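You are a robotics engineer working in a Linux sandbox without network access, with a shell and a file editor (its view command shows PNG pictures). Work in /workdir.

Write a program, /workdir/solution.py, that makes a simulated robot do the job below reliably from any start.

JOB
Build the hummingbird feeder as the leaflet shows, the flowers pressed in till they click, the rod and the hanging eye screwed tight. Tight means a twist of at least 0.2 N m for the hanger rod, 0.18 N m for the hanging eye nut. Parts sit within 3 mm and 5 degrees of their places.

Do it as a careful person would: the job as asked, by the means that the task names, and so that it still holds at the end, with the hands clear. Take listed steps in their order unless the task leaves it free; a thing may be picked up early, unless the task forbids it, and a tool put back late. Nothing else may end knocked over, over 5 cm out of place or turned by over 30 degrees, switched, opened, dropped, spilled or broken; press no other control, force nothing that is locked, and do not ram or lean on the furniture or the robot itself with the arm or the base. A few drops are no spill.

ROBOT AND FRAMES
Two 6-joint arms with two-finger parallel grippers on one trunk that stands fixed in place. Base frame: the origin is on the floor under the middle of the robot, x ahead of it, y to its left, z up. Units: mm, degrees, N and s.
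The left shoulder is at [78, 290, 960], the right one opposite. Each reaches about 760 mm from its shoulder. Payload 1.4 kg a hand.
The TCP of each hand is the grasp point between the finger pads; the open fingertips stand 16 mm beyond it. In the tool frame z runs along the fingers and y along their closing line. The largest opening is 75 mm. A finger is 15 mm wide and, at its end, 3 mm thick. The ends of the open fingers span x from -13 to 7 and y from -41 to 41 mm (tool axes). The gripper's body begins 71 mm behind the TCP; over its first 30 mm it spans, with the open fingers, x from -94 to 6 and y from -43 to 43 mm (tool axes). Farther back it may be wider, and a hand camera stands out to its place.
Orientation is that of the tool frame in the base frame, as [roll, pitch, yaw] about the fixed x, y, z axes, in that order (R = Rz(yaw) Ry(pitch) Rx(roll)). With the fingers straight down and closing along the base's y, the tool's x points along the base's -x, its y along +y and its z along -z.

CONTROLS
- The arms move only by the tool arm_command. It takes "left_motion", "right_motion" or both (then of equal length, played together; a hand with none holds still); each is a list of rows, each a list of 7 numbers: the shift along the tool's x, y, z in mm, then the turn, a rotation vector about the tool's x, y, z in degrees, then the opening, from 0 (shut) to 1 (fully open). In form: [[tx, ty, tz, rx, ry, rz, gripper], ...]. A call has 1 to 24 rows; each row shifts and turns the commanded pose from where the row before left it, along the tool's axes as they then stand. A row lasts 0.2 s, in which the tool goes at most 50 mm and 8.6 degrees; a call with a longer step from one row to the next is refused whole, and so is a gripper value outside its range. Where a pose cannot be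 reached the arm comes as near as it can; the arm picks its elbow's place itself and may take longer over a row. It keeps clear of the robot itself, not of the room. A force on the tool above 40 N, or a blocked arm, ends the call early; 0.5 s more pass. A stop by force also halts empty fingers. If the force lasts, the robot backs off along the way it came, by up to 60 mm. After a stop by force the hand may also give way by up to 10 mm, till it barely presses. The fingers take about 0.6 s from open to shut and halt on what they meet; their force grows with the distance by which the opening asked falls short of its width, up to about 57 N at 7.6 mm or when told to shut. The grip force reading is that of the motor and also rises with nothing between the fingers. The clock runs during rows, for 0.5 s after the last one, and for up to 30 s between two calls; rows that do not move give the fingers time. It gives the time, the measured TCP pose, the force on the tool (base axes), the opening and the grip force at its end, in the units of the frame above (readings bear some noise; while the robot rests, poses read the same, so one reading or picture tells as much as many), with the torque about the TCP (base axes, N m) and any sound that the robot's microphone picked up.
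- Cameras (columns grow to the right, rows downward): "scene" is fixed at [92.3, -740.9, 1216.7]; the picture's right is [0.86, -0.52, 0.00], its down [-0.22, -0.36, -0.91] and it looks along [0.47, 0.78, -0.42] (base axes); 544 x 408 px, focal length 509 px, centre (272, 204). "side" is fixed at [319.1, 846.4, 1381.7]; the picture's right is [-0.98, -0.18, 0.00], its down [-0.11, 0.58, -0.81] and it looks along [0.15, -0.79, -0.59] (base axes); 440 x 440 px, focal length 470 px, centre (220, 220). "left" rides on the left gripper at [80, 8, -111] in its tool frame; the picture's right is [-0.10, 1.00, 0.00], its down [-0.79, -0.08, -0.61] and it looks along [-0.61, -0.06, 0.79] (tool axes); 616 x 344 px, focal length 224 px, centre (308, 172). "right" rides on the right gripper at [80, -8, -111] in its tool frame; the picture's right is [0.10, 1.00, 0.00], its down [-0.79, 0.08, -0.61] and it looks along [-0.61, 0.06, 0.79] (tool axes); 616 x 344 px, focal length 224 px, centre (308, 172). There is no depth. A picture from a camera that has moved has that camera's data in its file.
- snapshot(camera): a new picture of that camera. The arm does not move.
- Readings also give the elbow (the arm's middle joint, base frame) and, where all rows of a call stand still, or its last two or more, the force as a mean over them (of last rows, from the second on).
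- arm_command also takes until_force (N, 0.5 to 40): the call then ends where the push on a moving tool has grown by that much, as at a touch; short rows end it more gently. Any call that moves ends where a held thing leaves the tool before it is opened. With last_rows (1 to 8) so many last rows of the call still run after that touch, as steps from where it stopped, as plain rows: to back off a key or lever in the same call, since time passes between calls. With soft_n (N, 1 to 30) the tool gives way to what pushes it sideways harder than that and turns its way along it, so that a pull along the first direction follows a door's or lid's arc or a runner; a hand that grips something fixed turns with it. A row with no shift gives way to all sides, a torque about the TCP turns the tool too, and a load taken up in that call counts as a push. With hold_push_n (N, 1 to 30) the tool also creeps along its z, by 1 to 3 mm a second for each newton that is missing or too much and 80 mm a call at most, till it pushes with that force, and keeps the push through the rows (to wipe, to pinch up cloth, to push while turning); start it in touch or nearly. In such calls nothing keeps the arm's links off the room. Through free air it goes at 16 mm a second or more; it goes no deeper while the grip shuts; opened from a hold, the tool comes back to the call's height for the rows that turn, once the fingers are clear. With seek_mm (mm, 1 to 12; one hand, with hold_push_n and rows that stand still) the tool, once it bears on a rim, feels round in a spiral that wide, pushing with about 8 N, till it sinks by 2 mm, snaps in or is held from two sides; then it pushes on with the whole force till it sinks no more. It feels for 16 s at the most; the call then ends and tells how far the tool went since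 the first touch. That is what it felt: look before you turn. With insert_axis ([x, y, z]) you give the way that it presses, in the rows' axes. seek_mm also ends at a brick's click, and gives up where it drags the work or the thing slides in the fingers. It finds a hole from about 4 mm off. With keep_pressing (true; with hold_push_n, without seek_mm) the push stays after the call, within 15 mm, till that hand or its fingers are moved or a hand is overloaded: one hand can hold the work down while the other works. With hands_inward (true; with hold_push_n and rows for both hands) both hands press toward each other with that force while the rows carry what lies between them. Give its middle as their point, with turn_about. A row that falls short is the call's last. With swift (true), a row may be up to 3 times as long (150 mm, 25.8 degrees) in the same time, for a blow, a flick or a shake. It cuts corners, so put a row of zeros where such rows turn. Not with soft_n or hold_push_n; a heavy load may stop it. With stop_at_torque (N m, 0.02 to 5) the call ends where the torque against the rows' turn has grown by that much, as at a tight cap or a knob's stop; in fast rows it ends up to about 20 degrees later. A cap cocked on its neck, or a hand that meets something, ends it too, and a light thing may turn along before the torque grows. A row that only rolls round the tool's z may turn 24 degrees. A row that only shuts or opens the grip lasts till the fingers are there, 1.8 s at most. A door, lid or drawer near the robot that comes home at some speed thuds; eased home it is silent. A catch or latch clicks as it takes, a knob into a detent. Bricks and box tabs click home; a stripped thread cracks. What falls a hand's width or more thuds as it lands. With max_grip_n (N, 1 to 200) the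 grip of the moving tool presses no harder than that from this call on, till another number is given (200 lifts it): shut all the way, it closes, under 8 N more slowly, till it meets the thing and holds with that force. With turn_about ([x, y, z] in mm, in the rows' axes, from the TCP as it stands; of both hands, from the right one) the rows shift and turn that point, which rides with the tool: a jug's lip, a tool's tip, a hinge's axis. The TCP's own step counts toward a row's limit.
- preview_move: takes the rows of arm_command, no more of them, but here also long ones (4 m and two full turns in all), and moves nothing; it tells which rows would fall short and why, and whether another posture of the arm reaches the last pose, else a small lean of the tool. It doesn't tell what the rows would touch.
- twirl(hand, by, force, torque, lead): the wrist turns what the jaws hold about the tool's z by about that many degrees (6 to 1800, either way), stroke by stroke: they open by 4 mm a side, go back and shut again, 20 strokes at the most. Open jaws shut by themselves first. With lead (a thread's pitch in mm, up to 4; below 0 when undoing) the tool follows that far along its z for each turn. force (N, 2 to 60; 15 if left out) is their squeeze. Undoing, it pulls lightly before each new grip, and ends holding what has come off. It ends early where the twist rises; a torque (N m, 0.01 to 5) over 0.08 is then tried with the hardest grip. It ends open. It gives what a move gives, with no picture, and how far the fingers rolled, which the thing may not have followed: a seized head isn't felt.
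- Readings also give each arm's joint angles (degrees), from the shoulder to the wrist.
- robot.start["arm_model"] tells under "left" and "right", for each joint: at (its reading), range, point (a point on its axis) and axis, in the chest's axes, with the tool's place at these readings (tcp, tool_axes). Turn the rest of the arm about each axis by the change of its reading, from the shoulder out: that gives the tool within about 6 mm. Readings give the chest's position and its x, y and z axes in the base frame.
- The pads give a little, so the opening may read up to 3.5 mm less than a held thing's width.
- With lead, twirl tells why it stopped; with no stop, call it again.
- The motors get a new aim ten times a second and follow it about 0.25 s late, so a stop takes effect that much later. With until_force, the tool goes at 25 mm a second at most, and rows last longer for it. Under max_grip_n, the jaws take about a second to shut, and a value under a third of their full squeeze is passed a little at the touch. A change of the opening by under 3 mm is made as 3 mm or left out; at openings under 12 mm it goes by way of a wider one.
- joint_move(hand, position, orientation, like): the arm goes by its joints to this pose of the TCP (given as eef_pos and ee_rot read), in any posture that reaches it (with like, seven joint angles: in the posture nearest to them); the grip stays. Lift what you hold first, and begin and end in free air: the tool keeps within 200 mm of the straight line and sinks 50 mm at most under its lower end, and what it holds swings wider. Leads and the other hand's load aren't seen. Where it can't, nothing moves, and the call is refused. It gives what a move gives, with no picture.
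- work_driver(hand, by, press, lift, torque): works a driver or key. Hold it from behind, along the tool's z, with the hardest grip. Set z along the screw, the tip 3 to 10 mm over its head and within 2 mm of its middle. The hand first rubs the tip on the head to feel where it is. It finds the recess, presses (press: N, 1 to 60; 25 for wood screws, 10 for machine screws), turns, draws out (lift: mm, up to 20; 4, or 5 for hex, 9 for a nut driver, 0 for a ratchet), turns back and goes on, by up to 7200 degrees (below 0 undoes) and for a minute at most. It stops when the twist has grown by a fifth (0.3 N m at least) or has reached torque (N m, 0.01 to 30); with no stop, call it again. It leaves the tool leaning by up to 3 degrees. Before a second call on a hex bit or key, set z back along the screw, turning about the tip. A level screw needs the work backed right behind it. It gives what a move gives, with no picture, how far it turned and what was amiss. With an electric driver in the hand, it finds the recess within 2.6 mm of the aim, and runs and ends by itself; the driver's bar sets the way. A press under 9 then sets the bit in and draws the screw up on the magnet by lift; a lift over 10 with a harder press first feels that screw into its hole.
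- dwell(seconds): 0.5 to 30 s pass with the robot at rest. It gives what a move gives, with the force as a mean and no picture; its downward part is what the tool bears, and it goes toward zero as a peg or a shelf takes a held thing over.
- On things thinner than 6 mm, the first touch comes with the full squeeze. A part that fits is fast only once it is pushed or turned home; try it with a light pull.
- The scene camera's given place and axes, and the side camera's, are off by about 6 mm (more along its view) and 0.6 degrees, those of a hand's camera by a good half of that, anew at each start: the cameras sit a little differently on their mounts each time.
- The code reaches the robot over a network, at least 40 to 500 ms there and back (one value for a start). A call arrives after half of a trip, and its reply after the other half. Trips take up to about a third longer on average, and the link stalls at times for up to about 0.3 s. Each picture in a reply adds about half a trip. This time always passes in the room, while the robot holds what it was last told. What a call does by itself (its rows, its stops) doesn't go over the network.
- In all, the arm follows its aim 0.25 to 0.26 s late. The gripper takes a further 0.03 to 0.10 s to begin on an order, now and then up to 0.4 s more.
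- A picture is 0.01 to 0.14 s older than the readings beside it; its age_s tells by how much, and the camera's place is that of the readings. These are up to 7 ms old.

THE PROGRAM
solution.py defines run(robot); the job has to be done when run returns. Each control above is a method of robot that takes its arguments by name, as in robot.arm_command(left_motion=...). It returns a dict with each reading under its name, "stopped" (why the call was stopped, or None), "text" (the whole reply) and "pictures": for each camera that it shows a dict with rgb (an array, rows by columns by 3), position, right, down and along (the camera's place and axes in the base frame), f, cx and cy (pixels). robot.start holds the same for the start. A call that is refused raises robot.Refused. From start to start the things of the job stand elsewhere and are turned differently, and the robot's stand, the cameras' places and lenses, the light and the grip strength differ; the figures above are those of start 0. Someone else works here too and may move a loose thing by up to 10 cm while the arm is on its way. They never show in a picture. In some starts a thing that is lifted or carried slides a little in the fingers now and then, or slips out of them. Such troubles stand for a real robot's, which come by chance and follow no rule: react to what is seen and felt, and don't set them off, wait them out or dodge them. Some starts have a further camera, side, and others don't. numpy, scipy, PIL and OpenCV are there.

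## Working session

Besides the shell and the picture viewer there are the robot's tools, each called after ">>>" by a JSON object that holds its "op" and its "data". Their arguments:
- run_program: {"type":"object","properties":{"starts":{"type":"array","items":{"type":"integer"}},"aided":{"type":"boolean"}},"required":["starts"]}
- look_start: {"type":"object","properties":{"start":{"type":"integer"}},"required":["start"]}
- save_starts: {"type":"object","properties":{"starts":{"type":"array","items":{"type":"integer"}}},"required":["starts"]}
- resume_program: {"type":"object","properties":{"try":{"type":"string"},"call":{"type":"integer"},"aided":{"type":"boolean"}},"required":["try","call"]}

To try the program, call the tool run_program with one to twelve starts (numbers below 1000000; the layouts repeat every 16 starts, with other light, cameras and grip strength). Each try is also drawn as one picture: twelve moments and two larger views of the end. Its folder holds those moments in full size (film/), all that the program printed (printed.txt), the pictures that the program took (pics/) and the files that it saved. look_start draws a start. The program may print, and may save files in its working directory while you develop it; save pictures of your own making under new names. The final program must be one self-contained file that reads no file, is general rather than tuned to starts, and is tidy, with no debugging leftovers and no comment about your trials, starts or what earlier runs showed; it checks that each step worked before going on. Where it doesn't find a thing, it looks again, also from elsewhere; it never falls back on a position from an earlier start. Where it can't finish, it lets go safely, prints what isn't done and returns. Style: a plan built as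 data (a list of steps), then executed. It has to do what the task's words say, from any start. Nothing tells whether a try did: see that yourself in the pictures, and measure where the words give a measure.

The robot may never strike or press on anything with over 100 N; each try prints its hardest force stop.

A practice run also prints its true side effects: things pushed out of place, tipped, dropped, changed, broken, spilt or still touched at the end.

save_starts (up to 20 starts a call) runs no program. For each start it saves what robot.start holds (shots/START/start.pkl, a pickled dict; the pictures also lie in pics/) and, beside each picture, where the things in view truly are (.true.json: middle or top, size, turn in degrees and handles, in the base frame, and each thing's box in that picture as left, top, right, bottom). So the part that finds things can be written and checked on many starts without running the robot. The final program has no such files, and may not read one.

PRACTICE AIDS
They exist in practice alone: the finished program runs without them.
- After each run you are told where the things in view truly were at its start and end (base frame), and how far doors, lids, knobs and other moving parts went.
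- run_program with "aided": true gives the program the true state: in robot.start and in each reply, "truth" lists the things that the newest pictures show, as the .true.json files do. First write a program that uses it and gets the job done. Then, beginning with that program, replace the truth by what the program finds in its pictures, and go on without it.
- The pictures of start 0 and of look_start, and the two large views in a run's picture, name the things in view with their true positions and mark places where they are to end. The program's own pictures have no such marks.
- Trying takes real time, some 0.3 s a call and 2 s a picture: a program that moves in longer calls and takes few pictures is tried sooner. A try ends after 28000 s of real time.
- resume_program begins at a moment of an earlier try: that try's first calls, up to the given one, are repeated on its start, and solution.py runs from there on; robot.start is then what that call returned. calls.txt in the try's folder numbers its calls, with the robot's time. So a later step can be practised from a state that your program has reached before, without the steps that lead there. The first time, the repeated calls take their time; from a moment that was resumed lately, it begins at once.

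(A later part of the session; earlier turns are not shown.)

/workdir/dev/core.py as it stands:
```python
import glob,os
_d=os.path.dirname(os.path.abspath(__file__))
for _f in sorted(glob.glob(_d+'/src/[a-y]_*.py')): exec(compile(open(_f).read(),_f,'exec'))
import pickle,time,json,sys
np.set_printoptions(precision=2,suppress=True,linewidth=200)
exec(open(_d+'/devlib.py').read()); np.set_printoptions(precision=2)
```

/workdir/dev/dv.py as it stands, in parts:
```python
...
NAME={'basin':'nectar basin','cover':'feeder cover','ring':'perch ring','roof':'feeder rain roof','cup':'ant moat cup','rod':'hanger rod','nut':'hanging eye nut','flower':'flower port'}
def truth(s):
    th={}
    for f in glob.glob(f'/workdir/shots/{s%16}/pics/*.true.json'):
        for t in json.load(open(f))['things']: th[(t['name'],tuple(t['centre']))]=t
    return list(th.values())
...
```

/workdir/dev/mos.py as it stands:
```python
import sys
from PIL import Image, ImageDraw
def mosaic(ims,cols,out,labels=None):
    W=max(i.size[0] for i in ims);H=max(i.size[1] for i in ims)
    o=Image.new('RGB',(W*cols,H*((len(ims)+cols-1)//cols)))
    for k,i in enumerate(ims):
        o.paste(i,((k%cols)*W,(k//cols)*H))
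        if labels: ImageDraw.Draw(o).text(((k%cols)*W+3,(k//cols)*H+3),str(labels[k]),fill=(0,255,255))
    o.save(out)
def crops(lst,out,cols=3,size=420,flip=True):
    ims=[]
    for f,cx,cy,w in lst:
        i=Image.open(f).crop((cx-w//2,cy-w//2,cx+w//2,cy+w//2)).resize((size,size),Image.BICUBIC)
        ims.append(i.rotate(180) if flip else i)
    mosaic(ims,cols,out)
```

```bash
cd /workdir/dev; cat fake.py; cat e6.py; cat dv.py; cat lg
```

```text
from dv import *
import traceback
class Fake:
    Refused=RuntimeError
    def __init__(s,n):
        s.start=pickle.load(open(f'/workdir/shots/{n}/start.pkl','rb')); s.k={h:Chain(s.start,h) for h in ('left','right')}; s.q={h:k.zero.copy() for h,k in s.k.items()}; s.T={h:k.tool for h,k in s.k.items()}; s.c=dict(s.q); s.t=0; s.w={h:75. for h in s.k}; s.b=None
    def reading(s):
        r=dict(time=s.t,stopped=None,text='',truth=[])
        for h,k in s.k.items():
            T=k.links(s.q[h])[0]; r.update({h+'_eef_pos':T[:3,3],h+'_ee_rot':Rotation.from_matrix(T[:3,:3]).as_euler('xyz',degrees=True),h+'_joint angles':np.insert(s.q[h],2,0),h+'_grip_width':s.w[h],h+'_contact_force':[0,0,0],h+'_ft_torque':[0,0,0],h+'_finger_force':0})
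        return r
    def arm_command(s,**kw):
        for h,k in s.k.items():
            for row in kw.get(h+'_motion',[]):
                assert norm(np.array(row[:3]))<(150 if kw.get('swift') else 50) and norm(np.array(row[3:6]))<(25.8 if kw.get('swift') else 8.6),row
                s.T[h]=s.T[h]@frame(row[:3],rot(row[3:6])); s.c[h]=k.solve(s.T[h],s.c[h])[0]; L=k.loads(s.q[h]); f=FRICTION[0]+FRICTION[1]*abs(L)
                s.q[h]=np.clip(s.q[h],s.c[h]-SAG*L-f,s.c[h]-SAG*L+f); s.t+=.2; s.w[h]=row[6]*75
        s.t+=.7; return s.reading()
    def snapshot(s,camera): s.t+=.3; return dict(text='',pictures={camera:s.start['pictures'][camera]})
def placed(n):
    F=Fake(n); b=Builder(F); th=truth(n); fl=[t for t in th if t['name']==NAME['flower']]
    for name,p in b.parts.items():
        ts=fl[int(name[-1])-1:][:1] if p.kind=='flower' else [t for t in th if t['name']==NAME[p.kind]]
        if not ts: continue
        t=ts[0]; R=rot(t['yaw']*UP)@rot((t['tilt'],0,0))
        for k,P in pickle.load(open('/workdir/dev/layouts.pkl','rb'))[n].items():
            if k.split()[0]==p.kind!='nut' and norm(put(P,p.shape.middle)-t['centre'])<12 and abs(angle(P[:3,2],UP)-t['tilt'])<10: R=P[:3,:3]
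        p.put_at(frame(t['centre']-R@p.shape.middle,R),[1]*6); p.known=True
    return F,b
def dry(n,path,show=False):
    """runs an experiment on the kinematic fake, without pictures"""
    import core,os
    F,b=placed(n); os.makedirs(f'/tmp/fake/start{n}',exist_ok=True); os.chdir(f'/tmp/fake/start{n}'); g=vars(core); g['START']=n; exec(open('/workdir/dev/'+path).read(),g)
    R=Rec(F); R.b=b; b.robot=R; t0=time.process_time()
    for h in b.hands: h.robot=R
    for p in b.parts.values(): p.sure=True
    K=type(b); K.study=lambda s,pic,parts:[p for p in parts if p.known]
    def ov(s,h,wanted=None):
        h.picture()
        for p in s.world.things(): p.sure=True
    K.overview=ov; World.track=lambda *a,**k:.8; World.turn_to_fit=lambda *a:0.; Rec.mark=lambda s,name:s.say('CHECKPOINT',name)
    sf=Hand.set_fingers
    def set_fingers(s,w,force=None):
        if w==0:
            d,w=min([(norm(put(p.pose,H[p.kind].height*UP)-s.pose[:3,3]),H[p.kind].width-1) for p in b.world.things() for H in (HOLDS,KNOBS) if p.kind in H])
        return sf(s,w,force)
    Hand.set_fingers=set_fingers; Hand.lead_for=lambda s,q,f,point=None:np.zeros(6)
    pr=Hand.press
    def press(s,*a): r=pr(s,*a); return True
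    Hand.press=press
    st=K.start_thread
    def start_thread(s,h,m):
        pose=h.pose; st(s,h,m); h.line(raised(h.pose,pose[2,3]-h.pose[2,3])); return True
    K.start_thread=start_thread
    ta=K.turned_along
    K.turned_along=lambda s,h,p:ta(s,h,p)+30*(Mount(p).height<.6)
    g['fresh']=lambda robot:(R,b); g['resume']=lambda robot,path:(R,b); g['run'](F)
    t=open('log.txt').read(); L=t.split('\n')
    return '\n'.join(l for l in L if show and '      .' not in l or any(k in l for k in KEYS))+('\n'+t[-500:] if 'Traceback' in t and 'gave up' not in t else '')+f'\n== {n} {F.t:.0f}s cpu {time.process_time()-t0:.0f}'
KEYS=os.environ.get('KEYS','TROUBLE,relay,stroke ').split(',')
def _d(n): return dry(int(n),sys.argv[1],n.startswith('0') and len(n)>1)
if __name__=='__main__':
    from multiprocessing import Pool
    with Pool(2,maxtasksperchild=1) as P:
        for o in P.imap(_d,sys.argv[2:]): print(o)
LIMIT=6600
def probe(R,b,stroke,mount,push,start,steps,grip=200):
    hand,part=stroke.hand,mount.part; axis=b.axis(part); s=hand.side
    b.close_in(hand,axis@spin(start)@stroke.tool,2.5); hand.set_fingers(0,grip)
    def note(a): R.say('    probe',push,a,'twist %.2f'%hand.twist(axis),'T',hand.reading[s+'_ft_torque'],'F',hand.reading[s+'_contact_force'],'lag %.1f'%(heading((inv(axis)@hand.pose)[:3,1])-heading((spin(a)@stroke.tool)[:3,1])),hand.width,R.true(part.kind,'basin') if R.truth else '')
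    note(start); a=start
    hand.send([hand.command+hand.lead_for(hand.q,share*push) for share in (.3,.6,1,1)]); note(a)
    for d in steps:
        path=hand.reach(axis@spin(a+eased(int(abs(d)/4)+2)[:,0]*d)@stroke.tool)[0]; a+=d
        ok=hand.follow(path,free=False,push=push); note(a)
        if not ok: break
    hand.queue([hand.slack+hand.lead_for(hand.q,share*push) for share in (0.6,0.3,-0.1,-0.1)]); hand.set_fingers(hand.width+17)
    swing(hand,axis,stroke.tool,a,stroke.start,24); R.say('    along',b.turned_along(hand,part),mount.height,R.true(part.kind,'basin','ring') if R.truth else '')
def torque_tests(R,b,stroke,mount,top):
    for push in (8,14,21,28):
        if push<=top: probe(R,b,stroke,mount,push,stroke.start,[-8,-8,-8,-16])
    probe(R,b,stroke,mount,30,stroke.start-30,[4,4,4,4,8])
    probe(R,b,stroke,mount,top,stroke.start,[-16,-16,-16])
def run(robot):
    R,b=fresh(robot)
    try:
        b.survey(); R.mark('survey')
        attempt(R,b,'cover',b.fit,'cover'); attempt(R,b,'space',b.clear_space); attempt(R,b,'ring',b.fit,'ring')
        if START%16 in (3,7,11,0,12,9):
            for i in range(4): attempt(R,b,f'flower{i}',b.click_in)
            m=attempt(R,b,'rod',b.screw_on,'rod'); attempt(R,b,'roof',b.fit,'roof'); attempt(R,b,'cup',b.fit,'cup'); m=attempt(R,b,'nut',b.screw_on,'nut')
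            return
        top=(21,28)[START%2]
        m=attempt(R,b,'rod',b.screw_on,'rod'); s=attempt(R,b,'roddown',b.run_down,m); attempt(R,b,'rodtight',torque_tests,R,b,s,m,top,tries=1); b.recover()
        attempt(R,b,'roof',b.fit,'roof'); attempt(R,b,'cup',b.fit,'cup')
        m=attempt(R,b,'nut',b.screw_on,'nut'); s=attempt(R,b,'nutdown',b.run_down,m); attempt(R,b,'nuttight',torque_tests,R,b,s,m,top,tries=1); b.recover()
    except (Exception,Timeout): R.say(traceback.format_exc())
from core import *
from mos import *
NAME={'basin':'nectar basin','cover':'feeder cover','ring':'perch ring','roof':'feeder rain roof','cup':'ant moat cup','rod':'hanger rod','nut':'hanging eye nut','flower':'flower port'}
def truth(s):
    th={}
    for f in glob.glob(f'/workdir/shots/{s%16}/pics/*.true.json'):
        for t in json.load(open(f))['things']: th[(t['name'],tuple(t['centre']))]=t
    return list(th.values())
def errors(w,th):
    G=np.eye(4)
    for it in range(3):
        o={}; X=[]
        for n,p in w.parts.items():
            if not p.known: o[n]=None; continue
            c0=put(p.pose,p.shape.middle); c=put(G,c0); ts=[t for t in th if t['name']==NAME[p.kind]]
            if not ts: continue
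            t=min(ts,key=lambda t:norm(c-t['centre'])); o[n]=np.r_[c-t['centre'],angle(p.pose[:3,2],UP)-t['tilt']]
            if p.kind in('basin','ring','cover','rod','roof') and norm(o[n][:2])<50: X.append((c0,t['centre']))
        if len(X)<2: break
        a,b=np.array(X).transpose(1,0,2); u,v=a-a.mean(0),b-b.mean(0); y=np.degrees(np.arctan2(np.cross(u,v)[:,2].sum(),(u*v)[:,:2].sum()))
        G=frame(b.mean(0))@spin(y)@frame(-a.mean(0))
    w.G=G
    return o
def draw(w,pic,bodies=None,k=2,box=None):
    im=cv2.resize((255*(pic.rgb/255)**.75).astype(np.uint8),None,fx=k,fy=k,interpolation=cv2.INTER_CUBIC)
    for b in bodies or w.things():
        o,_=w.outline(pic,b,3)
        for p in pic.pixel(put(inv(pic.camera.pose)@b.pose,o.points)): cv2.circle(im,tuple(((p+.5)*k).astype(int).tolist()),1 if k>2 else 0,(0,255,255),-1)
    im=Image.fromarray(im)
    return im.crop([int(v*k) for v in box]) if box is not None else im
def world_for(st):
    w=World(); A={h:Arm(w,st,h) for h in ('left','right')}
    for n in PARTS: w.parts[n]=Body(w,None,np.eye(4),[0]*6,n.split()[0])
    return w,A
def entries(run):
    f=open(f'/workdir/runs/{run}/log.pkl','rb')
    while True:
        try: yield pickle.load(f)
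        except EOFError: return
class Replay:
    Refused=RuntimeError
    def __init__(s,run): s.it=entries(run); s.start=next(s.it)[3]
    def __getattr__(s,k):
        def call(**kw):
            e=next(s.it); assert e[0]==k,(e[0],k); return e[3]
        return call
def snaps(run):
    for e in entries(run):
        if e[0]=='snapshot' and e[4] is not None:
            b=loads(e[4]); h=getattr(b,e[2]['camera']); yield e[1],b,h,Picture(h.camera,e[3]['pictures'][h.side])
def snap(run,n):
    for e in entries(run):
        if e[0]=='snapshot' and e[4] is not None and e[1]>=n:
            b=loads(e[4]); h=getattr(b,e[2]['camera']); return b,h,Picture(h.camera,e[3]['pictures'][h.side])
def crop(w,pic,point,r,k,bodies=None):
    u=pic.pixel(put(inv(pic.camera.pose),point)); return draw(w,pic,bodies,k=k,box=(*(u-r),*(u+r)))
def show(items,cols=2,k=1.0,around_=None,r=90):
    ims=[];lab=[]
    for run,n in items:
        b,h,p=snap(run.replace('_','_start'),n); lab.append(f'{run} {n} {h.side}')
        ims.append(crop(b.world,p,around_(b),r,k) if around_ else draw(b.world,p,k=k))
    mosaic(ims,cols,'/tmp/c.png',lab)
def held(b):
    p=(b.left.held or b.right.held); return put(p.pose,p.shape.middle)
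def zoom(items,point=held,mm=45,px=380,cols=4,after=False):
    ims=[];lab=[]
    for run,n in items:
        b,h,p=snap(run.replace('_','_start'),n); P=point(b); r=mm*p.f/put(inv(p.camera.pose),P)[2]
        if after: b.study(p,b.built()+[x.held for x in b.hands if x.held])
        lab.append(f'{run} {n} {h.side}'); ims.append(crop(b.world,p,P,r,px/2/r).resize((px,px)))
    mosaic(ims,cols,'/tmp/c.png',lab)
Looker.trace=Hand.trace=lambda *a,**k:None
def replay(run,n0,n1,at=None,quiet=True):
    """re-runs the filter from snapshot n0 with the present code"""
    b=None; Q=[]
    for e in entries(run.replace('_','_start')):
        if e[1]<n0: continue
        if e[1]>n1: break
        if b is None:
            if e[0]!='snapshot' or e[4] is None: continue
            b=loads(e[4]); part=b.left.held or b.right.held
        if e[0]=='arm_command':
            for a in b.hands: a.read(e[3])
        elif e[2]['camera']!='scene':
            h=getattr(b,e[2]['camera']); p=Picture(h.camera,e[3]['pictures'][h.side]); b.study(p,b.built()); Q.append((h is part.parent,b.world.track(p,part,1.5)))
        else:
            m=min([Mount(part,k) for k in range(4)] if part.kind=='flower' else [Mount(part)],key=lambda m:m.aside); T=e[3]['truth']; B=[t for t in T if t['name']==NAME['basin']][0]['centre']
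            t=min([t for t in T if t['name']==NAME[part.kind]],key=lambda t:norm(np.subtract(t['centre'],B)-(put(part.pose,part.shape.middle)-put(b.basin.pose,b.basin.shape.middle))))
            d=put(part.pose,part.shape.middle)-put(b.basin.pose,b.basin.shape.middle)-np.subtract(t['centre'],B)
            print(f"  {run} {e[1]} h {m.height-m.seat.mouth:.1f} aside {m.aside:.1f} tilt {m.tilt:.0f}/{t['tilt']} truez {t['centre'][2]-744:.0f} err",d.round(1))
    Q=np.array(Q); print(run,'own',Q[Q[:,0]>0,1].mean().round(2),'other',Q[Q[:,0]==0,1].mean().round(2))
#!/bin/bash
# lg run_start from to [width] ; Q=1 shows quiet lines
awk -v a=$2 -v b=$3 '{n=substr($1,2)+0} n>=a && n<=b' /workdir/runs/${1%_*}_start${1#*_}/log.txt | if [ -z "$Q" ]; then grep -v "^\[[0-9 ]*\]       \."; else cat; fi | sed 's/np.float64//g; s/  */ /g; s/ tilt 0\.0\b//g; s/, /,/g; s/^\[\([0-9]*\) [0-9]*\]/\1/; s/ real [0-9]* cpu [0-9]*//' | cut -c1-${4:-170}
```

View /workdir/start0/pics/000_scene.png

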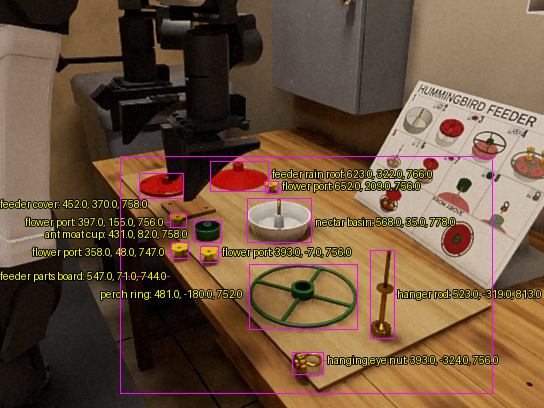

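```bash
cd /workdir/dev; cat > /tmp/a.py <<'E'
from dv import *
for n in range(16):
    th=truth(n); o=[]
    for k in ('basin','cover','roof','ring','cup','rod','nut','flower'):
        for t in th:
            if t['name']==NAME[k]:
                c=np.array(t['centre']); o.append(f"{k[:2] if k!='roof' else 'rf'}({c[0]:.0f},{c[1]:.0f}"+(f",t{t['tilt']:.0f}" if t['tilt']>3 and k!='nut' else '')+(',lo' if k=='flower' and c[2]<752 else '')+')')
    print(n,' '.join(o))
E
python3 - < /tmp/a.py; ls /workdir/runs | tail -15; ./lg 015_4 0 420 150 | head -120
```

```text
0 ba(568,35) co(452,370) rf(623,322) ri(481,-180) cu(431,82) ro(523,-319) nu(393,-324) fl(397,155) fl(393,-7) fl(358,48,lo) fl(652,209)
1 ba(437,224) co(409,525) rf(625,478) ri(412,40) cu(595,78) ro(465,-166) nu(533,-198) fl(600,199) fl(312,304,lo) fl(552,320) fl(639,263)
2 ba(476,197) co(450,481) rf(621,432) ri(559,-58) cu(406,5) ro(517,-209) nu(398,-214) fl(354,240,lo) fl(357,145,lo) fl(646,307) fl(600,190)
3 ba(475,63) co(448,320) rf(657,137) ri(468,-230) cu(621,-136) ro(508,-370) nu(375,-401) fl(355,175,t61,lo) fl(380,-62) fl(468,200) fl(675,1)
4 ba(478,170) co(448,470) rf(660,364) ri(430,-46) cu(620,45) ro(508,-220) nu(536,-270) fl(635,189) fl(358,98,lo) fl(377,278) fl(468,290)
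5 ba(428,220) co(360,494) rf(568,470) ri(533,-19) cu(312,81,t21) ro(458,-170) nu(554,-168) fl(328,219) fl(612,219) fl(541,320) fl(332,316)
6 ba(555,68) co(461,381) rf(718,303) ri(564,-163) cu(390,11) ro(515,-310) nu(441,-94) fl(431,81) fl(522,253) fl(480,261) fl(586,310)
7 ba(478,73) co(412,358) rf(672,272) ri(474,-177) cu(589,18) ro(517,-316) nu(407,-364) fl(382,131) fl(590,77) fl(449,158,t61) fl(486,-33)
8 ba(478,170) co(448,470) rf(679,353) ri(584,-70) cu(413,60) ro(508,-220) nu(413,-281) fl(614,185) fl(362,163,lo) fl(593,237) fl(360,346,lo)
9 ba(486,74) co(456,374) rf(706,252) ri(476,-176) cu(452,-29) ro(516,-316) nu(590,-339) fl(382,92) fl(363,238,lo) fl(553,259) fl(666,-39)
10 ba(479,215) co(451,528) rf(659,358) ri(448,-46) cu(628,161) ro(511,-175) nu(568,-218) fl(578,530) fl(378,234) fl(524,394) fl(585,60)
11 ba(491,180) co(441,445) rf(611,397) ri(602,-55) cu(433,-67) ro(511,-244) nu(396,-260) fl(611,180) fl(382,229) fl(616,280) fl(357,-43,t61,lo)
12 ba(474,179) co(451,480) rf(720,426,t6) ri(459,-70) cu(620,33) ro(496,-211) nu(483,85) fl(590,224) fl(360,202,lo) fl(640,295) fl(518,358)
13 ba(499,85) co(409,343) rf(659,268) ri(456,-216) cu(401,-76) ro(496,-356) nu(453,-347) fl(634,75) fl(395,15) fl(541,-71) fl(481,-84)
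14 ba(468,-18) co(448,320) rf(694,240) ri(468,-230) cu(609,-23) ro(508,-370) nu(449,-412) fl(605,84) fl(377,181) fl(511,206) fl(662,106)
15 ba(518,234) co(438,505) rf(681,466) ri(493,-49) cu(500,91) ro(518,-183) nu(354,-94) fl(415,194) fl(631,161) fl(656,333) fl(585,90)
014_start4
014_start6
014_start7
015_start0
015_start1
015_start11
015_start12
015_start15
015_start2
015_start3
015_start4
015_start5
015_start6
015_start7
015_start9
8 CHECKPOINT survey
10 confirm cover 0.92 [433.1,481.7,741.0] 0.15
10 fetch cover [434.6,481.5,740.1] ('left',(0.1),0)
19 took cover 25.2 [-0.7,-0.1,-1.2,-0.1,-0.2,-0.3]
26 aim 3.35 [-0.0,2.4,0.2] tilt 0.27 bacoco
29 aim 2.25 [-0.4,-1.2,0.0] tilt 1.07 bacoco
32 aim 1.11 [-0.4,-0.8,0.1] tilt 1.32 bacoco
35 aim 0.78 [0.1,0.1,-0.0] tilt 1.44 bacoco
38 aim 2.97 [0.5,1.1,-0.1] tilt 0.81 bacoco
41 aim 3.3 [-0.3,-0.2,0.1] tilt 0.56 bacoco
45 dipped -7.33 aside 1.1 tilt 1.51 TRUE basin [478,170,778] yaw -90 tilt 0 | cover [-1,1,70] yaw -123 tilt 1
46 lower 8.91 1.0
47 lower -0.51 1.04
52 released 0.95 0.61 0.33 0.56 True TRUE basin [478,170,778] yaw -90 tilt 0 | cover [0,1,43] yaw -122 tilt 0
52 CHECKPOINT cover
52 CHECKPOINT space
54 confirm ring 0.92 [430.6,-35.3,743.4] 0.09
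54 fetch ring [430.1,-35.6,744.4] ('left',(3.1),15)
63 took ring 36.1 [1.7,-0.0,-1.7,0.1,0.1,-0.0]
66 regain ring 0.47 0.0 [0.0,0.0,0.0,0.0,0.0,0.0]
69 regain ring 0.5 0.0 [0.0,0.0,0.0,0.0,0.0,0.0]
69 aim 7.23 [-1.5,-1.6,0.4] tilt 0.37 cocoriri
72 regain ring 0.52 0.0 [0.0,0.0,0.0,0.0,0.0,0.0]
72 aim 6.67 [-0.6,-0.1,0.2] tilt 0.58 cocoriri
76 dipped -6.17 aside 0.43 tilt 1.79 TRUE basin [478,170,778] yaw -90 tilt 0 | ring [-1,1,58] yaw -32 tilt 2
77 lower 1.28 2.44
82 released 0.79 1.27 1.03 0.09 True TRUE basin [478,170,778] yaw -90 tilt 0 | ring [1,1,47] yaw -33 tilt 0
82 CHECKPOINT ring
84 confirm rod 0.92 [512.9,-208.7,744.7] 0.04
84 fetch rod [512.6,-208.6,744.5] ('right',(5.6),53)
92 took rod 5.1 [1.6,-0.3,-1.0,0.1,-0.4,-0.0]
99 aim 0.98 [1.7,3.0,-0.9] tilt 1.4 ricororo
102 aim 1.27 [1.9,3.5,-1.0] tilt 1.32 ricororo
105 aim 1.03 [0.8,2.4,-0.6] tilt 2.24 ricororo
108 aim 1.06 [-1.3,0.1,0.2] tilt 1.03 ricororo
111 aim 0.35 [-1.3,0.6,0.1] tilt 1.23 ricororo
114 aim 0.59 [0.4,1.7,-0.4] tilt 0.62 ricororo
118 dipped -0.54 aside 1.86 tilt 0.69 TRUE basin [478,170,778] yaw -90 tilt 0 | ring [1,1,47] yaw -33 tilt 0 | rod [-2,3,138] yaw -30 tilt 1
121 aim 2.24 [8.5,-7.0,-0.3] tilt 0.47 ricobaroro
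124 aim 7.0 [1.2,0.2,-0.2] tilt 0.44 baroro
127 refind 0.71 [-8.3,8.3,0.1,-0.1,-0.1,-0.0]
127 aim 7.86 [-9.1,9.2,0.1] tilt 0.45 ricororo
130 aim 3.79 [4.2,-5.0,0.1] tilt 0.26 ricobaroro
133 aim 4.19 [-7.6,5.8,0.4] tilt 0.61 ricororo
136 aim 5.63 [-3.8,3.0,0.2] tilt 0.31 ricororo
140 dipped 0.83 aside 5.12 tilt 1.88 TRUE basin [478,170,778] yaw -90 tilt 0 | ring [1,1,47] yaw -33 tilt 0 | rod [4,-1,138] yaw -30 tilt 1
143 aim 0.48 [7.8,-4.8,-0.6] tilt 1.05 ricobaroro
146 aim 1.32 [-2.8,2.7,0.1] tilt 0.87 baroro
149 aim 2.38 [0.1,0.9,-0.2] tilt 1.38 baroro
152 refind 0.67 [-9.3,8.9,0.3,-0.1,-0.1,-0.3]
152 aim 3.66 [-8.8,8.2,0.3] tilt 2.16 ricororo
155 aim 3.42 [8.8,-6.6,-0.4] tilt 0.61 ricobaroro
158 aim 3.08 [-7.4,7.1,0.2] tilt 0.96 ricororo
162 dipped 1.07 aside 3.04 tilt 1.25 TRUE basin [478,170,778] yaw -90 tilt 0 | ring [1,1,47] yaw -33 tilt 0 | rod [8,-4,138] yaw -28 tilt 2
165 aim 1.35 [-5.7,6.5,-0.1] tilt 1.12 ricororo
168 aim 1.72 [1.8,-1.9,-0.0] tilt 1.18 ricobaroro
171 aim 1.7 [-2.7,6.5,-0.6] tilt 1.62 ricororo
174 aim 1.22 [5.4,-1.0,-0.8] tilt 1.1 ricobaroro
177 aim 2.84 [-8.2,8.5,0.1] tilt 0.25 ricororo
180 aim 3.28 [-3.1,2.6,0.1] tilt 0.07 ricororo
184 dipped -0.15 aside 4.55 tilt 0.59 TRUE basin [478,170,778] yaw -90 tilt 0 | ring [1,1,47] yaw -33 tilt 0 | rod [4,-3,138] yaw -30 tilt 1
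187 aim 2.8 [-0.9,2.2,-0.2] tilt 1.25 ricororo
190 aim 5.52 [1.1,0.3,-0.3] tilt 1.13 ricororo
193 aim 6.19 [0.1,0.4,-0.1] tilt 0.7 ricororo
197 dipped -3.59 aside 0.68 tilt 0.98 TRUE basin [478,170,779] yaw -90 tilt 1 | ring [1,1,48] yaw -33 tilt 1 | rod [2,1,135] yaw -30 tilt 1
205 pull 67.5 before 8.27 after 7.93 rose 0.75 True TRUE basin [476,168,780] yaw -99 tilt 2 | ring [2,0,48] yaw -42 tilt 2 | rod [3,0,135] yaw -97 til
211 released 0.89 7.74 0.39 1.35 True TRUE basin [480,170,778] yaw -101 tilt 0 | ring [1,1,47] yaw -44 tilt 0 | rod [0,0,134] yaw -97 tilt 0
211 CHECKPOINT rod
211 stroke left 7.5 97.5 -127.5
224 stroked 6.44 along 0.31 [475.8,182.1,744.8] TRUE basin [481,170,778] yaw -101 tilt 0 | ring [1,1,47] yaw -44 tilt 0 | rod [0,0,133] yaw 37 tilt 0
235 stroked 5.41 along 0.31 [475.7,182.6,744.9] TRUE basin [481,170,778] yaw -101 tilt 0 | ring [1,1,47] yaw -44 tilt 0 | rod [0,0,132] yaw 173 tilt 0
245 stroked 4.7 along 0.3 [475.4,182.6,744.9] TRUE basin [481,170,778] yaw -102 tilt 0 | ring [0,0,47] yaw -44 tilt 0 | rod [0,0,131] yaw -52 tilt 0
256 stroked 3.73 along 0.07 [475.3,182.7,745.0] TRUE basin [481,170,778] yaw -102 tilt 0 | ring [0,0,47] yaw -45 tilt 0 | rod [0,0,131] yaw 84 tilt 0
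265 stroked 2.83 along 0.27 [474.8,182.4,745.0] TRUE basin [480,170,778] yaw -102 tilt 0 | ring [1,0,47] yaw -45 tilt 0 | rod [0,0,130] yaw -141 tilt 
275 stroked 2.2 along 0.06 [473.7,182.3,745.0] TRUE basin [479,170,778] yaw -102 tilt 0 | ring [1,0,47] yaw -45 tilt 0 | rod [0,0,129] yaw -5 tilt 0
284 stroked 1.63 along 0.91 [472.4,181.3,745.0] TRUE basin [478,169,778] yaw -104 tilt 0 | ring [1,0,47] yaw -46 tilt 0 | rod [0,0,128] yaw 130 tilt 0
293 stroked 0.86 along 0.28 [470.9,180.9,745.0] TRUE basin [476,169,778] yaw -104 tilt 0 | ring [2,0,47] yaw -46 tilt 0 | rod [0,0,128] yaw -94 tilt 0
302 stroked -0.21 along 1.67 [469.5,179.9,745.0] TRUE basin [475,168,778] yaw -105 tilt 0 | ring [1,0,47] yaw -48 tilt 0 | rod [0,0,127] yaw 41 tilt 0
311 stroked 0.21 along 47.09 [465.2,181.7,744.9] TRUE basin [471,169,778] yaw 118 tilt 0 | ring [0,0,47] yaw 175 tilt 0 | rod [0,0,126] yaw 177 tilt 0
311 CHECKPOINT roddown
315 probe 8 97.5 twist -0.07 T [0.01,-0.19,0.05] F [-1.4,0.2,3.4] lag -0.1 22.8 basin [469,169,778] yaw 118 tilt 0 | rod [0,0,127] yaw 177 tilt 0
317 probe 8 97.5 twist -0.08 T [0.0,-0.26,0.03] F [-0.2,-0.8,8.9] lag -0.2 22.8 basin [469,169,778] yaw 118 tilt 0 | rod [0,0,126] yaw 177 tilt 0
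319 probe 8 89.5 twist 0.30 T [-0.01,0.05,0.21] F [-2.7,0.7,7.6] lag -358.6 22.8 basin [471,170,778] yaw 112 tilt 0 | rod [0,0,126] yaw 170 tilt 0
321 probe 8 81.5 twist 0.37 T [0.0,0.01,0.22] F [-2.3,-0.3,7.1] lag 1.2 22.8 basin [470,169,778] yaw 104 tilt 0 | rod [0,0,126] yaw 162 tilt 0
323 probe 8 73.5 twist 0.40 T [0.01,0.07,0.21] F [-2.6,-0.1,7.6] lag 1.5 22.8 basin [471,169,778] yaw 96 tilt 0 | rod [0,0,126] yaw 154 tilt 0
325 probe 8 57.5 twist 0.37 T [0.06,0.01,0.23] F [-2.4,1.2,8.4] lag 1.1 22.8 basin [471,170,778] yaw 81 tilt 0 | rod [0,0,126] yaw 138 tilt 0
330 along 38.06313889635475 -0.11584441987645278 basin [471,170,778] yaw 81 tilt 0 | ring [-1,-1,47] yaw 137 tilt 0 | rod [0,0,126] yaw 138 tilt 0
333 probe 14 97.5 twist -0.17 T [-0.07,-0.09,-0.02] F [-2.3,2.1,-1.0] lag 0.1 22.5 basin [469,170,778] yaw 81 tilt 0 | rod [0,0,126] yaw 138 tilt 0
335 probe 14 97.5 twist -0.21 T [-0.02,-0.22,-0.06] F [-2.9,1.2,13.8] lag 0.1 22.5 basin [469,170,778] yaw 81 tilt 0 | rod [0,0,126] yaw 138 tilt 0
337 probe 14 89.5 twist 0.33 T [0.05,0.1,0.31] F [-1.2,0.7,15.2] lag -358.5 22.5 basin [470,169,778] yaw 75 tilt 0 | rod [0,0,126] yaw 132 tilt 0
339 probe 14 81.5 twist 0.32 T [0.09,0.05,0.3] F [-1.7,-0.4,15.3] lag 1.6 22.5 basin [470,168,778] yaw 68 tilt 0 | rod [0,0,126] yaw 124 tilt 0
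341 probe 14 73.5 twist 0.36 T [0.09,-0.11,0.28] F [-3.1,0.2,14.0] lag 1.8 22.5 basin [469,168,778] yaw 61 tilt 0 | rod [0,0,126] yaw 116 tilt 0
343 probe 14 57.5 twist 0.46 T [0.04,0.0,0.31] F [-2.4,-0.9,13.9] lag 1.9 22.5 basin [469,169,778] yaw 46 tilt 0 | rod [0,0,126] yaw 101 tilt 0
348 along 35.577328051995764 -0.7004101755717329 basin [469,169,778] yaw 46 tilt 0 | ring [-1,0,47] yaw 101 tilt 0 | rod [0,0,126] yaw 100 tilt 0
350 probe 21 97.5 twist -0.68 T [-0.03,-0.09,-0.02] F [3.1,-0.4,-1.1] lag 0.2 22.8 basin [469,169,778] yaw 46 tilt 0 | rod [0,0,127] yaw 101 tilt 0
352 probe 21 97.5 twist -0.57 T [0.06,0.2,-0.12] F [3.7,-0.1,16.7] lag 0.3 22.8 basin [469,169,778] yaw 46 tilt 0 | rod [0,0,126] yaw 101 tilt 0
354 probe 21 89.5 twist 0.42 T [0.12,0.26,0.36] F [-1.1,0.0,21.0] lag -357.7 22.5 basin [469,169,778] yaw 45 tilt 0 | rod [0,0,126] yaw 99 tilt 0
356 probe 21 81.5 twist 0.43 T [0.02,-0.08,0.33] F [-2.8,0.4,20.9] lag 2.0 22.5 basin [467,169,778] yaw 39 tilt 0 | rod [0,0,126] yaw 92 tilt 0
358 probe 21 73.5 twist 0.48 T [-0.01,-0.22,0.32] F [-1.5,1.3,21.1] lag 2.1 22.5 basin [466,169,778] yaw 32 tilt 0 | rod [0,0,126] yaw 84 tilt 0
360 probe 21 57.5 twist 0.28 T [-0.1,-0.28,0.36] F [-2.7,1.6,21.6] lag 1.9 22.5 basin [468,171,778] yaw 17 tilt 0 | rod [0,-1,126] yaw 69 tilt 0
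365 along 30.3389247622191 -0.5573078084370309 basin [468,171,778] yaw 17 tilt 0 | ring [-1,0,47] yaw 71 tilt 0 | rod [0,0,126] yaw 68 tilt 0
370 probe 30 67.5 twist -0.01 T [-0.05,-0.04,0.08] F [-3.6,2.9,-0.2] lag -0.5 22.8 basin [467,171,778] yaw 17 tilt 0 | rod [0,0,126] yaw 68 tilt 0
372 probe 30 67.5 twist -0.03 T [0.01,-0.03,0.1] F [-2.1,0.1,26.8] lag -0.5 22.8 basin [467,171,778] yaw 16 tilt 0 | rod [0,0,126] yaw 68 tilt 0
374 probe 30 71.5 twist -0.83 T [0.09,0.06,-0.34] F [2.9,-0.8,24.4] lag -1.6 22.8 basin [467,172,778] yaw 17 tilt 0 | rod [0,0,126] yaw 70 tilt 0
376 probe 30 75.5 twist -0.62 T [0.07,-0.13,-0.31] F [0.3,-0.3,29.1] lag -1.2 22.8 basin [467,172,778] yaw 17 tilt 0 | rod [0,0,126] yaw 74 tilt 0
378 probe 30 79.5 twist -0.83 T [0.12,0.04,-0.2] F [2.7,-1.5,23.7] lag -1.0 22.8 basin [466,172,778] yaw 17 tilt 0 | rod [0,0,126] yaw 79 tilt 0
380 probe 30 83.5 twist -0.66 T [0.15,0.08,-0.11] F [2.7,-1.0,24.8] lag -0.4 22.8 basin [466,172,778] yaw 18 tilt 0 | rod [0,0,126] yaw 83 tilt 0
382 probe 30 91.5 twist -0.68 T [0.17,-0.1,-0.08] F [1.2,-0.3,23.1] lag -0.3 22.8 basin [466,172,778] yaw 18 tilt 0 | rod [0,0,126] yaw 91 tilt 0
387 along -2.1624609192056283 -0.25469728950315584 basin [466,172,778] yaw 18 tilt 0 | ring [0,0,47] yaw 73 tilt 0 | rod [0,0,126] yaw 91 tilt 0
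390 probe 21 97.5 twist -0.43 T [0.03,0.11,0.0] F [-0.4,-0.4,1.5] lag 0.1 22.8 basin [466,172,778] yaw 18 tilt 0 | rod [0,0,126] yaw 91 tilt 0
392 probe 21 97.5 twist -0.35 T [0.04,0.17,-0.1] F [0.9,0.5,21.4] lag 0.2 22.8 basin [466,172,778] yaw 18 tilt 0 | rod [0,0,126] yaw 91 tilt 0
394 probe 21 81.5 twist 0.21 T [-0.01,-0.15,0.22] F [-2.1,0.1,20.9] lag 1.2 22.8 basin [466,172,778] yaw 18 tilt 0 | rod [0,0,126] yaw 77 tilt 0
396 probe 21 65.5 twist 0.42 T [0.11,-0.03,0.41] F [-1.4,0.1,20.4] lag 2.0 22.8 basin [466,173,778] yaw 9 tilt 0 | rod [0,0,126] yaw 62 tilt 0
398 probe 21 49.5 twist 0.41 T [0.07,-0.07,0.32] F [-1.5,0.7,21.0] lag 2.3 22.8 basin [468,175,778] yaw -6 tilt 0 | rod [0,0,126] yaw 46 tilt 0
403 along 24.163970365393794 -0.472151390290378 basin [468,175,778] yaw -6 tilt 0 | ring [-1,0,47] yaw 49 tilt 0 | rod [0,0,126] yaw 46 tilt 0
403 CHECKPOINT rodtight
408 confirm roof 0.97 [649.5,381.2,744.9] 0.02
408 fetch roof [649.4,381.2,744.9] ('left',(2.8),30)
418 took roof 27.2 [-0.1,0.2,-1.1,-0.1,0.5,0.1]
 File "solution.py",line 2106,in run
```

```bash
cd /workdir/runs; grep -h "TROUBLE" 015_start*/log.txt | sed 's/^\[[0-9 ]*\] *//' | sed 's/flower[0-9]/flower/' | sort | uniq -c | sort -rn; grep -n -B4 -A3 "slipped" 015_start*/log.txt | cut -c1-200 | head -60; grep "regain" 015_start*/log.txt | awk '$6>0' | cut -c1-150 | head -30; tail -5 015_start4/printed.txt; ls 015_start4
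```

```text
      9 TROUBLE roof the basin is not where it was
      6 TROUBLE flower the flower does not click
      4 TROUBLE rod the rod does not go in
      4 TROUBLE ring the ring is nowhere to be seen
      3 TROUBLE flower no hand gets the flower to its seat
      2 TROUBLE roddown the left arm does not reach
      2 TROUBLE rod the rod is nowhere to be seen
      2 TROUBLE ring the ring is not on its seat
      2 TROUBLE cover the cover is not where it was
      1 TROUBLE roddown the left arm was stopped in its stroke
      1 TROUBLE rod the rod slipped out
      1 TROUBLE rod the rod sits badly in the fingers
      1 TROUBLE ring the ring is not where it was
      1 TROUBLE flower the right arm does not reach
      1 TROUBLE flower the left arm does not reach
      1 TROUBLE flower the flower does not go in
      1 TROUBLE flower the fingers missed the flower
      1 TROUBLE flower the basin is not where it was
015_start5/log.txt-119-[82 120]       . study left rod 0.9
015_start5/log.txt-120-[82 120]     took rod 5.0 [0.7, -0.2, -0.5, 0.1, -0.1, -0.1]
015_start5/log.txt-121-[82 120]       . move left [431.6, 211.9, 938.2] 44.68 spare 2.0
015_start5/log.txt-122-[83 124] STOPPED stopped in row 6 (left hand): the held thing left the tool; the commanded pose is now the measured one
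015_start5/log.txt:123:[83 124] TROUBLE rod the rod slipped out
015_start5/log.txt-124-[85 126]       . move left [250.0, 420.0, 990.0] 0.0 spare 55.0
015_start5/log.txt-125-[86 130]       . move right [415.5, -50.8, 882.2] 35.0 spare 38.58
015_start5/log.txt-126-[88 133]     confirm rod 0.0 [483.5, -6.3, 745.6] 0.09
015_start0/log.txt:[156 278]     regain flower 0.54 0.68 [-4.4, -0.2, 5.4, -0.9, -1.9, -0.5]
015_start0/log.txt:[159 283]     regain flower 0.0 0.85 [-5.9, 0.1, -3.3, 0.1, -22.7, 0.1]
015_start0/log.txt:[163 295]     regain flower 0.0 0.9 [6.2, -0.1, 2.8, 0.1, 23.4, 0.1]
015_start0/log.txt:[238 440]     regain flower 0.0 0.57 [3.3, -0.3, -2.1, 0.4, 8.3, -0.7]
015_start0/log.txt:[250 460]     regain flower 0.39 0.57 [2.5, -0.3, -1.4, 0.6, 5.6, -0.0]
015_start0/log.txt:[253 465]     regain flower 0.5 0.74 [-1.0, 0.1, 1.7, 1.1, -4.8, -0.6]
015_start0/log.txt:[267 490]     regain flower 0.36 0.58 [3.1, -0.3, -1.7, 0.2, 6.2, 0.0]
015_start0/log.txt:[270 495]     regain flower 0.48 0.64 [4.4, -0.3, -1.8, -1.0, 11.3, -0.2]
015_start0/log.txt:[273 500]     regain flower 0.45 0.77 [-1.8, 0.4, 3.0, -0.3, -8.0, 0.1]
015_start0/log.txt:[273 500]     regain flower 0.46 0.6 [-4.9, 0.0, 5.6, 1.1, -15.7, 0.9]
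015_start0/log.txt:[305 578]     regain flower 0.44 0.66 [5.0, -0.2, -10.2, 0.6, 24.4, 3.1]
015_start0/log.txt:[308 584]     regain flower 0.0 0.58 [-4.0, -0.0, 8.6, -0.7, -25.6, -4.8]
015_start0/log.txt:[320 605]     regain flower 0.47 0.58 [-1.9, 0.1, 2.0, 1.4, -4.9, -0.2]
015_start0/log.txt:[323 609]     regain flower 0.47 0.6 [0.4, 0.1, -1.2, 1.0, 1.7, -0.2]
015_start0/log.txt:[331 623]     regain flower 0.42 0.55 [5.1, -0.2, -10.0, 0.6, 26.1, 2.6]
015_start0/log.txt:[337 634]     regain flower 0.0 0.59 [-5.1, -0.0, 8.2, -1.0, -26.5, -0.4]
015_start0/log.txt:[340 642]     regain flower 0.42 0.56 [1.7, -0.1, -1.4, 0.1, 4.8, -0.2]
015_start0/log.txt:[343 647]     regain flower 0.47 0.74 [3.7, -0.2, -2.0, -0.1, 11.0, 0.1]
015_start0/log.txt:[346 652]     regain flower 0.51 0.77 [-3.2, -0.1, 4.8, -0.0, -9.1, -0.5]
015_start0/log.txt:[346 652]     regain flower 0.53 0.67 [2.5, -0.1, -4.1, -0.9, 12.1, 2.0]
015_start0/log.txt:[349 657]     regain flower 0.54 0.75 [-2.5, 0.1, 3.7, 0.7, -5.7, -1.4]
015_start0/log.txt:[373 704]     regain flower 0.53 0.66 [3.7, 0.2, -5.4, -0.4, 1.6, -0.0]
015_start0/log.txt:[494 919]     regain flower 0.41 0.56 [6.4, -0.0, -12.6, -0.0, 25.0, 0.6]
015_start0/log.txt:[542 988]     regain flower 0.5 0.71 [-2.9, 0.1, -0.7, -0.9, -23.3, 2.1]
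015_start0/log.txt:[558 1016]     regain flower 0.5 0.62 [-0.3, -0.0, -0.9, 0.2, 8.2, 0.8]
015_start0/log.txt:[564 1027]     regain flower 0.49 0.61 [-1.5, -0.1, -4.8, 0.8, 22.5, -2.5]
015_start2/log.txt:[54 86]     regain ring 0.54 0.68 [1.3, 0.1, -0.8, -0.7, -0.7, -1.1]
015_start2/log.txt:[57 91]     regain ring 0.0 0.58 [4.6, 0.2, 8.1, 0.7, -0.2, 1.2]
015_start2/log.txt:[60 94]     regain ring 0.43 0.6 [0.6, 0.0, 0.0, -0.3, -0.5, -0.5]
015_start2/log.txt:[75 108]     regain ring 0.5 0.61 [-0.0, 0.0, 0.2, -0.1, -0.1, -0.1]
calls.txt
ck_cover.pkl
ck_ring.pkl
ck_rod.pkl
ck_roddown.pkl
ck_rodtight.pkl
ck_space.pkl
ck_survey.pkl
film
film.png
log.pkl
log.txt
pics
printed.txt
solution.py
trouble.pkl
```

```bash
cd /workdir/dev; ./lg 015_5 60 140 190; echo; ./lg 015_2 40 100 170; echo; grep -l "cover is not where" /workdir/runs/015*/log.txt; grep -B6 -A8 "ring is nowhere" /workdir/runs/015*/log.txt | grep -v "      \." | cut -c15-200 | head -60
```

```text
61 aim 3.44 [-0.3,-0.2,0.1] tilt 0.71 cocoriri
65 dipped -5.33 aside 1.02 tilt 1.5 TRUE basin [426,221,778] yaw -90 tilt 0 | ring [-1,0,59] yaw 90 tilt 2
66 lower 0.9 1.17
71 released 0.86 1.42 1.62 0.26 True TRUE basin [426,221,778] yaw -90 tilt 0 | ring [1,-1,47] yaw 91 tilt 0
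71 CHECKPOINT ring
73 confirm rod 0.95 [453.4,-179.5,746.2] 0.03
73 fetch rod [453.7,-179.3,746.0] ('left',(3.8),45)
74 move left [427.9,-153.6,886.3] 45.01 spare -2.2
82 took rod 5.0 [0.7,-0.2,-0.5,0.1,-0.1,-0.1]
83 STOPPED stopped in row 6 (left hand): the held thing left the tool; the commanded pose is now the measured one
83 TROUBLE rod the rod slipped out
88 confirm rod 0.0 [483.5,-6.3,745.6] 0.09
90 confirm rod 0.0 [483.5,-6.3,745.6] 0.09
97 confirm rod 0.0 [483.5,-6.3,745.6] 0.09
100 confirm rod 0.94 [462.1,-126.6,747.4] 0.04
100 fetch rod [461.9,-126.2,746.9] ('left',(2.6),38)
109 took rod 5.0 [0.6,0.4,-0.9,-0.4,-0.5,-0.2]
115 aim 1.62 [2.0,-0.2,-0.8] tilt 0.98 ricoricoro
118 aim -0.36 [1.6,-0.1,-0.7] tilt 1.09 ricoricoro
121 aim 3.17 [-0.0,-0.2,-0.0] tilt 0.45 ricoricoro
125 dipped -3.28 aside 2.0 tilt 1.11 TRUE basin [428,220,779] yaw -90 tilt 2 | ring [1,0,48] yaw 91 tilt 2 | rod [3,0,135] yaw -59 tilt 2
129 refind 0.73 [16.3,0.6,0.5,0.5,-0.7,-20.7]
133 pull 90.0 before 7.89 after 7.81 rose 7.88 True TRUE basin [442,223,787] yaw -114 tilt 2 | ring [1,-1,56] yaw 67 tilt 2 | rod [-3,-2,143] yaw -148 tilt 2
139 released 0.69 8.05 0.22 1.92 True TRUE basin [442,223,778] yaw -114 tilt 0 | ring [0,-1,47] yaw 66 tilt 0 | rod [0,0,134] yaw -148 tilt 0
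139 CHECKPOINT rod
139 stroke left 0.0 97.5 -127.5

41 released 0.98 0.68 0.57 0.53 True TRUE basin [474,198,778] yaw -156 tilt 0 | cover [0,1,43] yaw -120 tilt 0
41 CHECKPOINT cover
41 CHECKPOINT space
43 confirm ring 0.93 [561.0,-58.7,747.2] 0.05
43 fetch ring [561.2,-57.9,746.0] ('left',(5.5),38)
54 regain ring 0.54 0.68 [1.3,0.1,-0.8,-0.7,-0.7,-1.1]
54 took ring 36.4 [3.3,-0.2,-2.3,-1.0,0.3,-1.8]
57 regain ring 0.0 0.58 [4.6,0.2,8.1,0.7,-0.2,1.2]
60 regain ring 0.43 0.6 [0.6,0.0,0.0,-0.3,-0.5,-0.5]
60 aim 5.08 [5.8,4.3,-2.2] tilt 0.32 cocoriri
63 aim 4.58 [1.0,3.1,-0.3] tilt 0.5 cocoriri
66 aim 3.83 [-3.4,0.2,1.4] tilt 1.43 cocoriri
69 aim 3.63 [-1.6,-0.5,0.6] tilt 1.47 cocoriri
72 aim 3.71 [-1.6,-0.7,0.6] tilt 1.47 cocoriri
75 regain ring 0.5 0.61 [-0.0,0.0,0.2,-0.1,-0.1,-0.1]
75 aim 3.76 [0.5,-0.4,-0.2] tilt 1.49 cocoriri
78 regain ring 0.4 0.0 [0.0,0.0,0.0,0.0,0.0,0.0]
79 dipped -5.93 aside 0.59 tilt 2.68 TRUE basin [472,198,778] yaw -156 tilt 0 | ring [0,1,58] yaw 149 tilt 2
80 lower 2.48 1.5
81 lower 1.11 1.27
86 released 0.78 3.18 5.0 0.1 False TRUE basin [472,198,778] yaw -156 tilt 0 | ring [0,0,47] yaw 150 tilt 0
86 TROUBLE ring the ring is not on its seat

/workdir/runs/015_start15/log.txt
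/workdir/runs/015_start7/log.txt
015_start12/log.txt:[106 145] TROUBLE ring the ring is nowhere to be seen

015_start12/log.txt:[133 197] TROUBLE ring the ring is nowhere to be seen
015_start12/log.txt-[135 200] Traceback (most recent call last):
015_start12/log.txt-  File "solution.py", line 2099, in run
015_start12/log.txt-    attempt(R,b,'cover',b.fit,'cover'); attempt(R,b,'space',b.clear_space); attempt(R,b,'ring',b.fit,'ring')
015_start12/log.txt-                                                                            ~~~~~~~^^^^^^^^^^^^^^^^^^^^^^^^^
015_start12/log.txt-  File "solution.py", line 2076, in attempt
015_start12/log.txt-    raise Trouble('gave up '+name)
015_start12/log.txt-<run_path>.Trouble: gave up ring
015_start12/log.txt-

015_start2/log.txt:[113 178] TROUBLE ring the ring is nowhere to be seen

015_start2/log.txt:[138 228] TROUBLE ring the ring is nowhere to be seen
015_start2/log.txt-[140 231] Traceback (most recent call last):
015_start2/log.txt-  File "solution.py", line 2099, in run
015_start2/log.txt-    attempt(R,b,'cover',b.fit,'cover'); attempt(R,b,'space',b.clear_space); attempt(R,b,'ring',b.fit,'ring')
015_start2/log.txt-                                                                            ~~~~~~~^^^^^^^^^^^^^^^^^^^^^^^^^
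015_start2/log.txt-  File "solution.py", line 2076, in attempt
015_start2/log.txt-    raise Trouble('gave up '+name)
015_start2/log.txt-<run_path>.Trouble: gave up ring
015_start2/log.txt-
```

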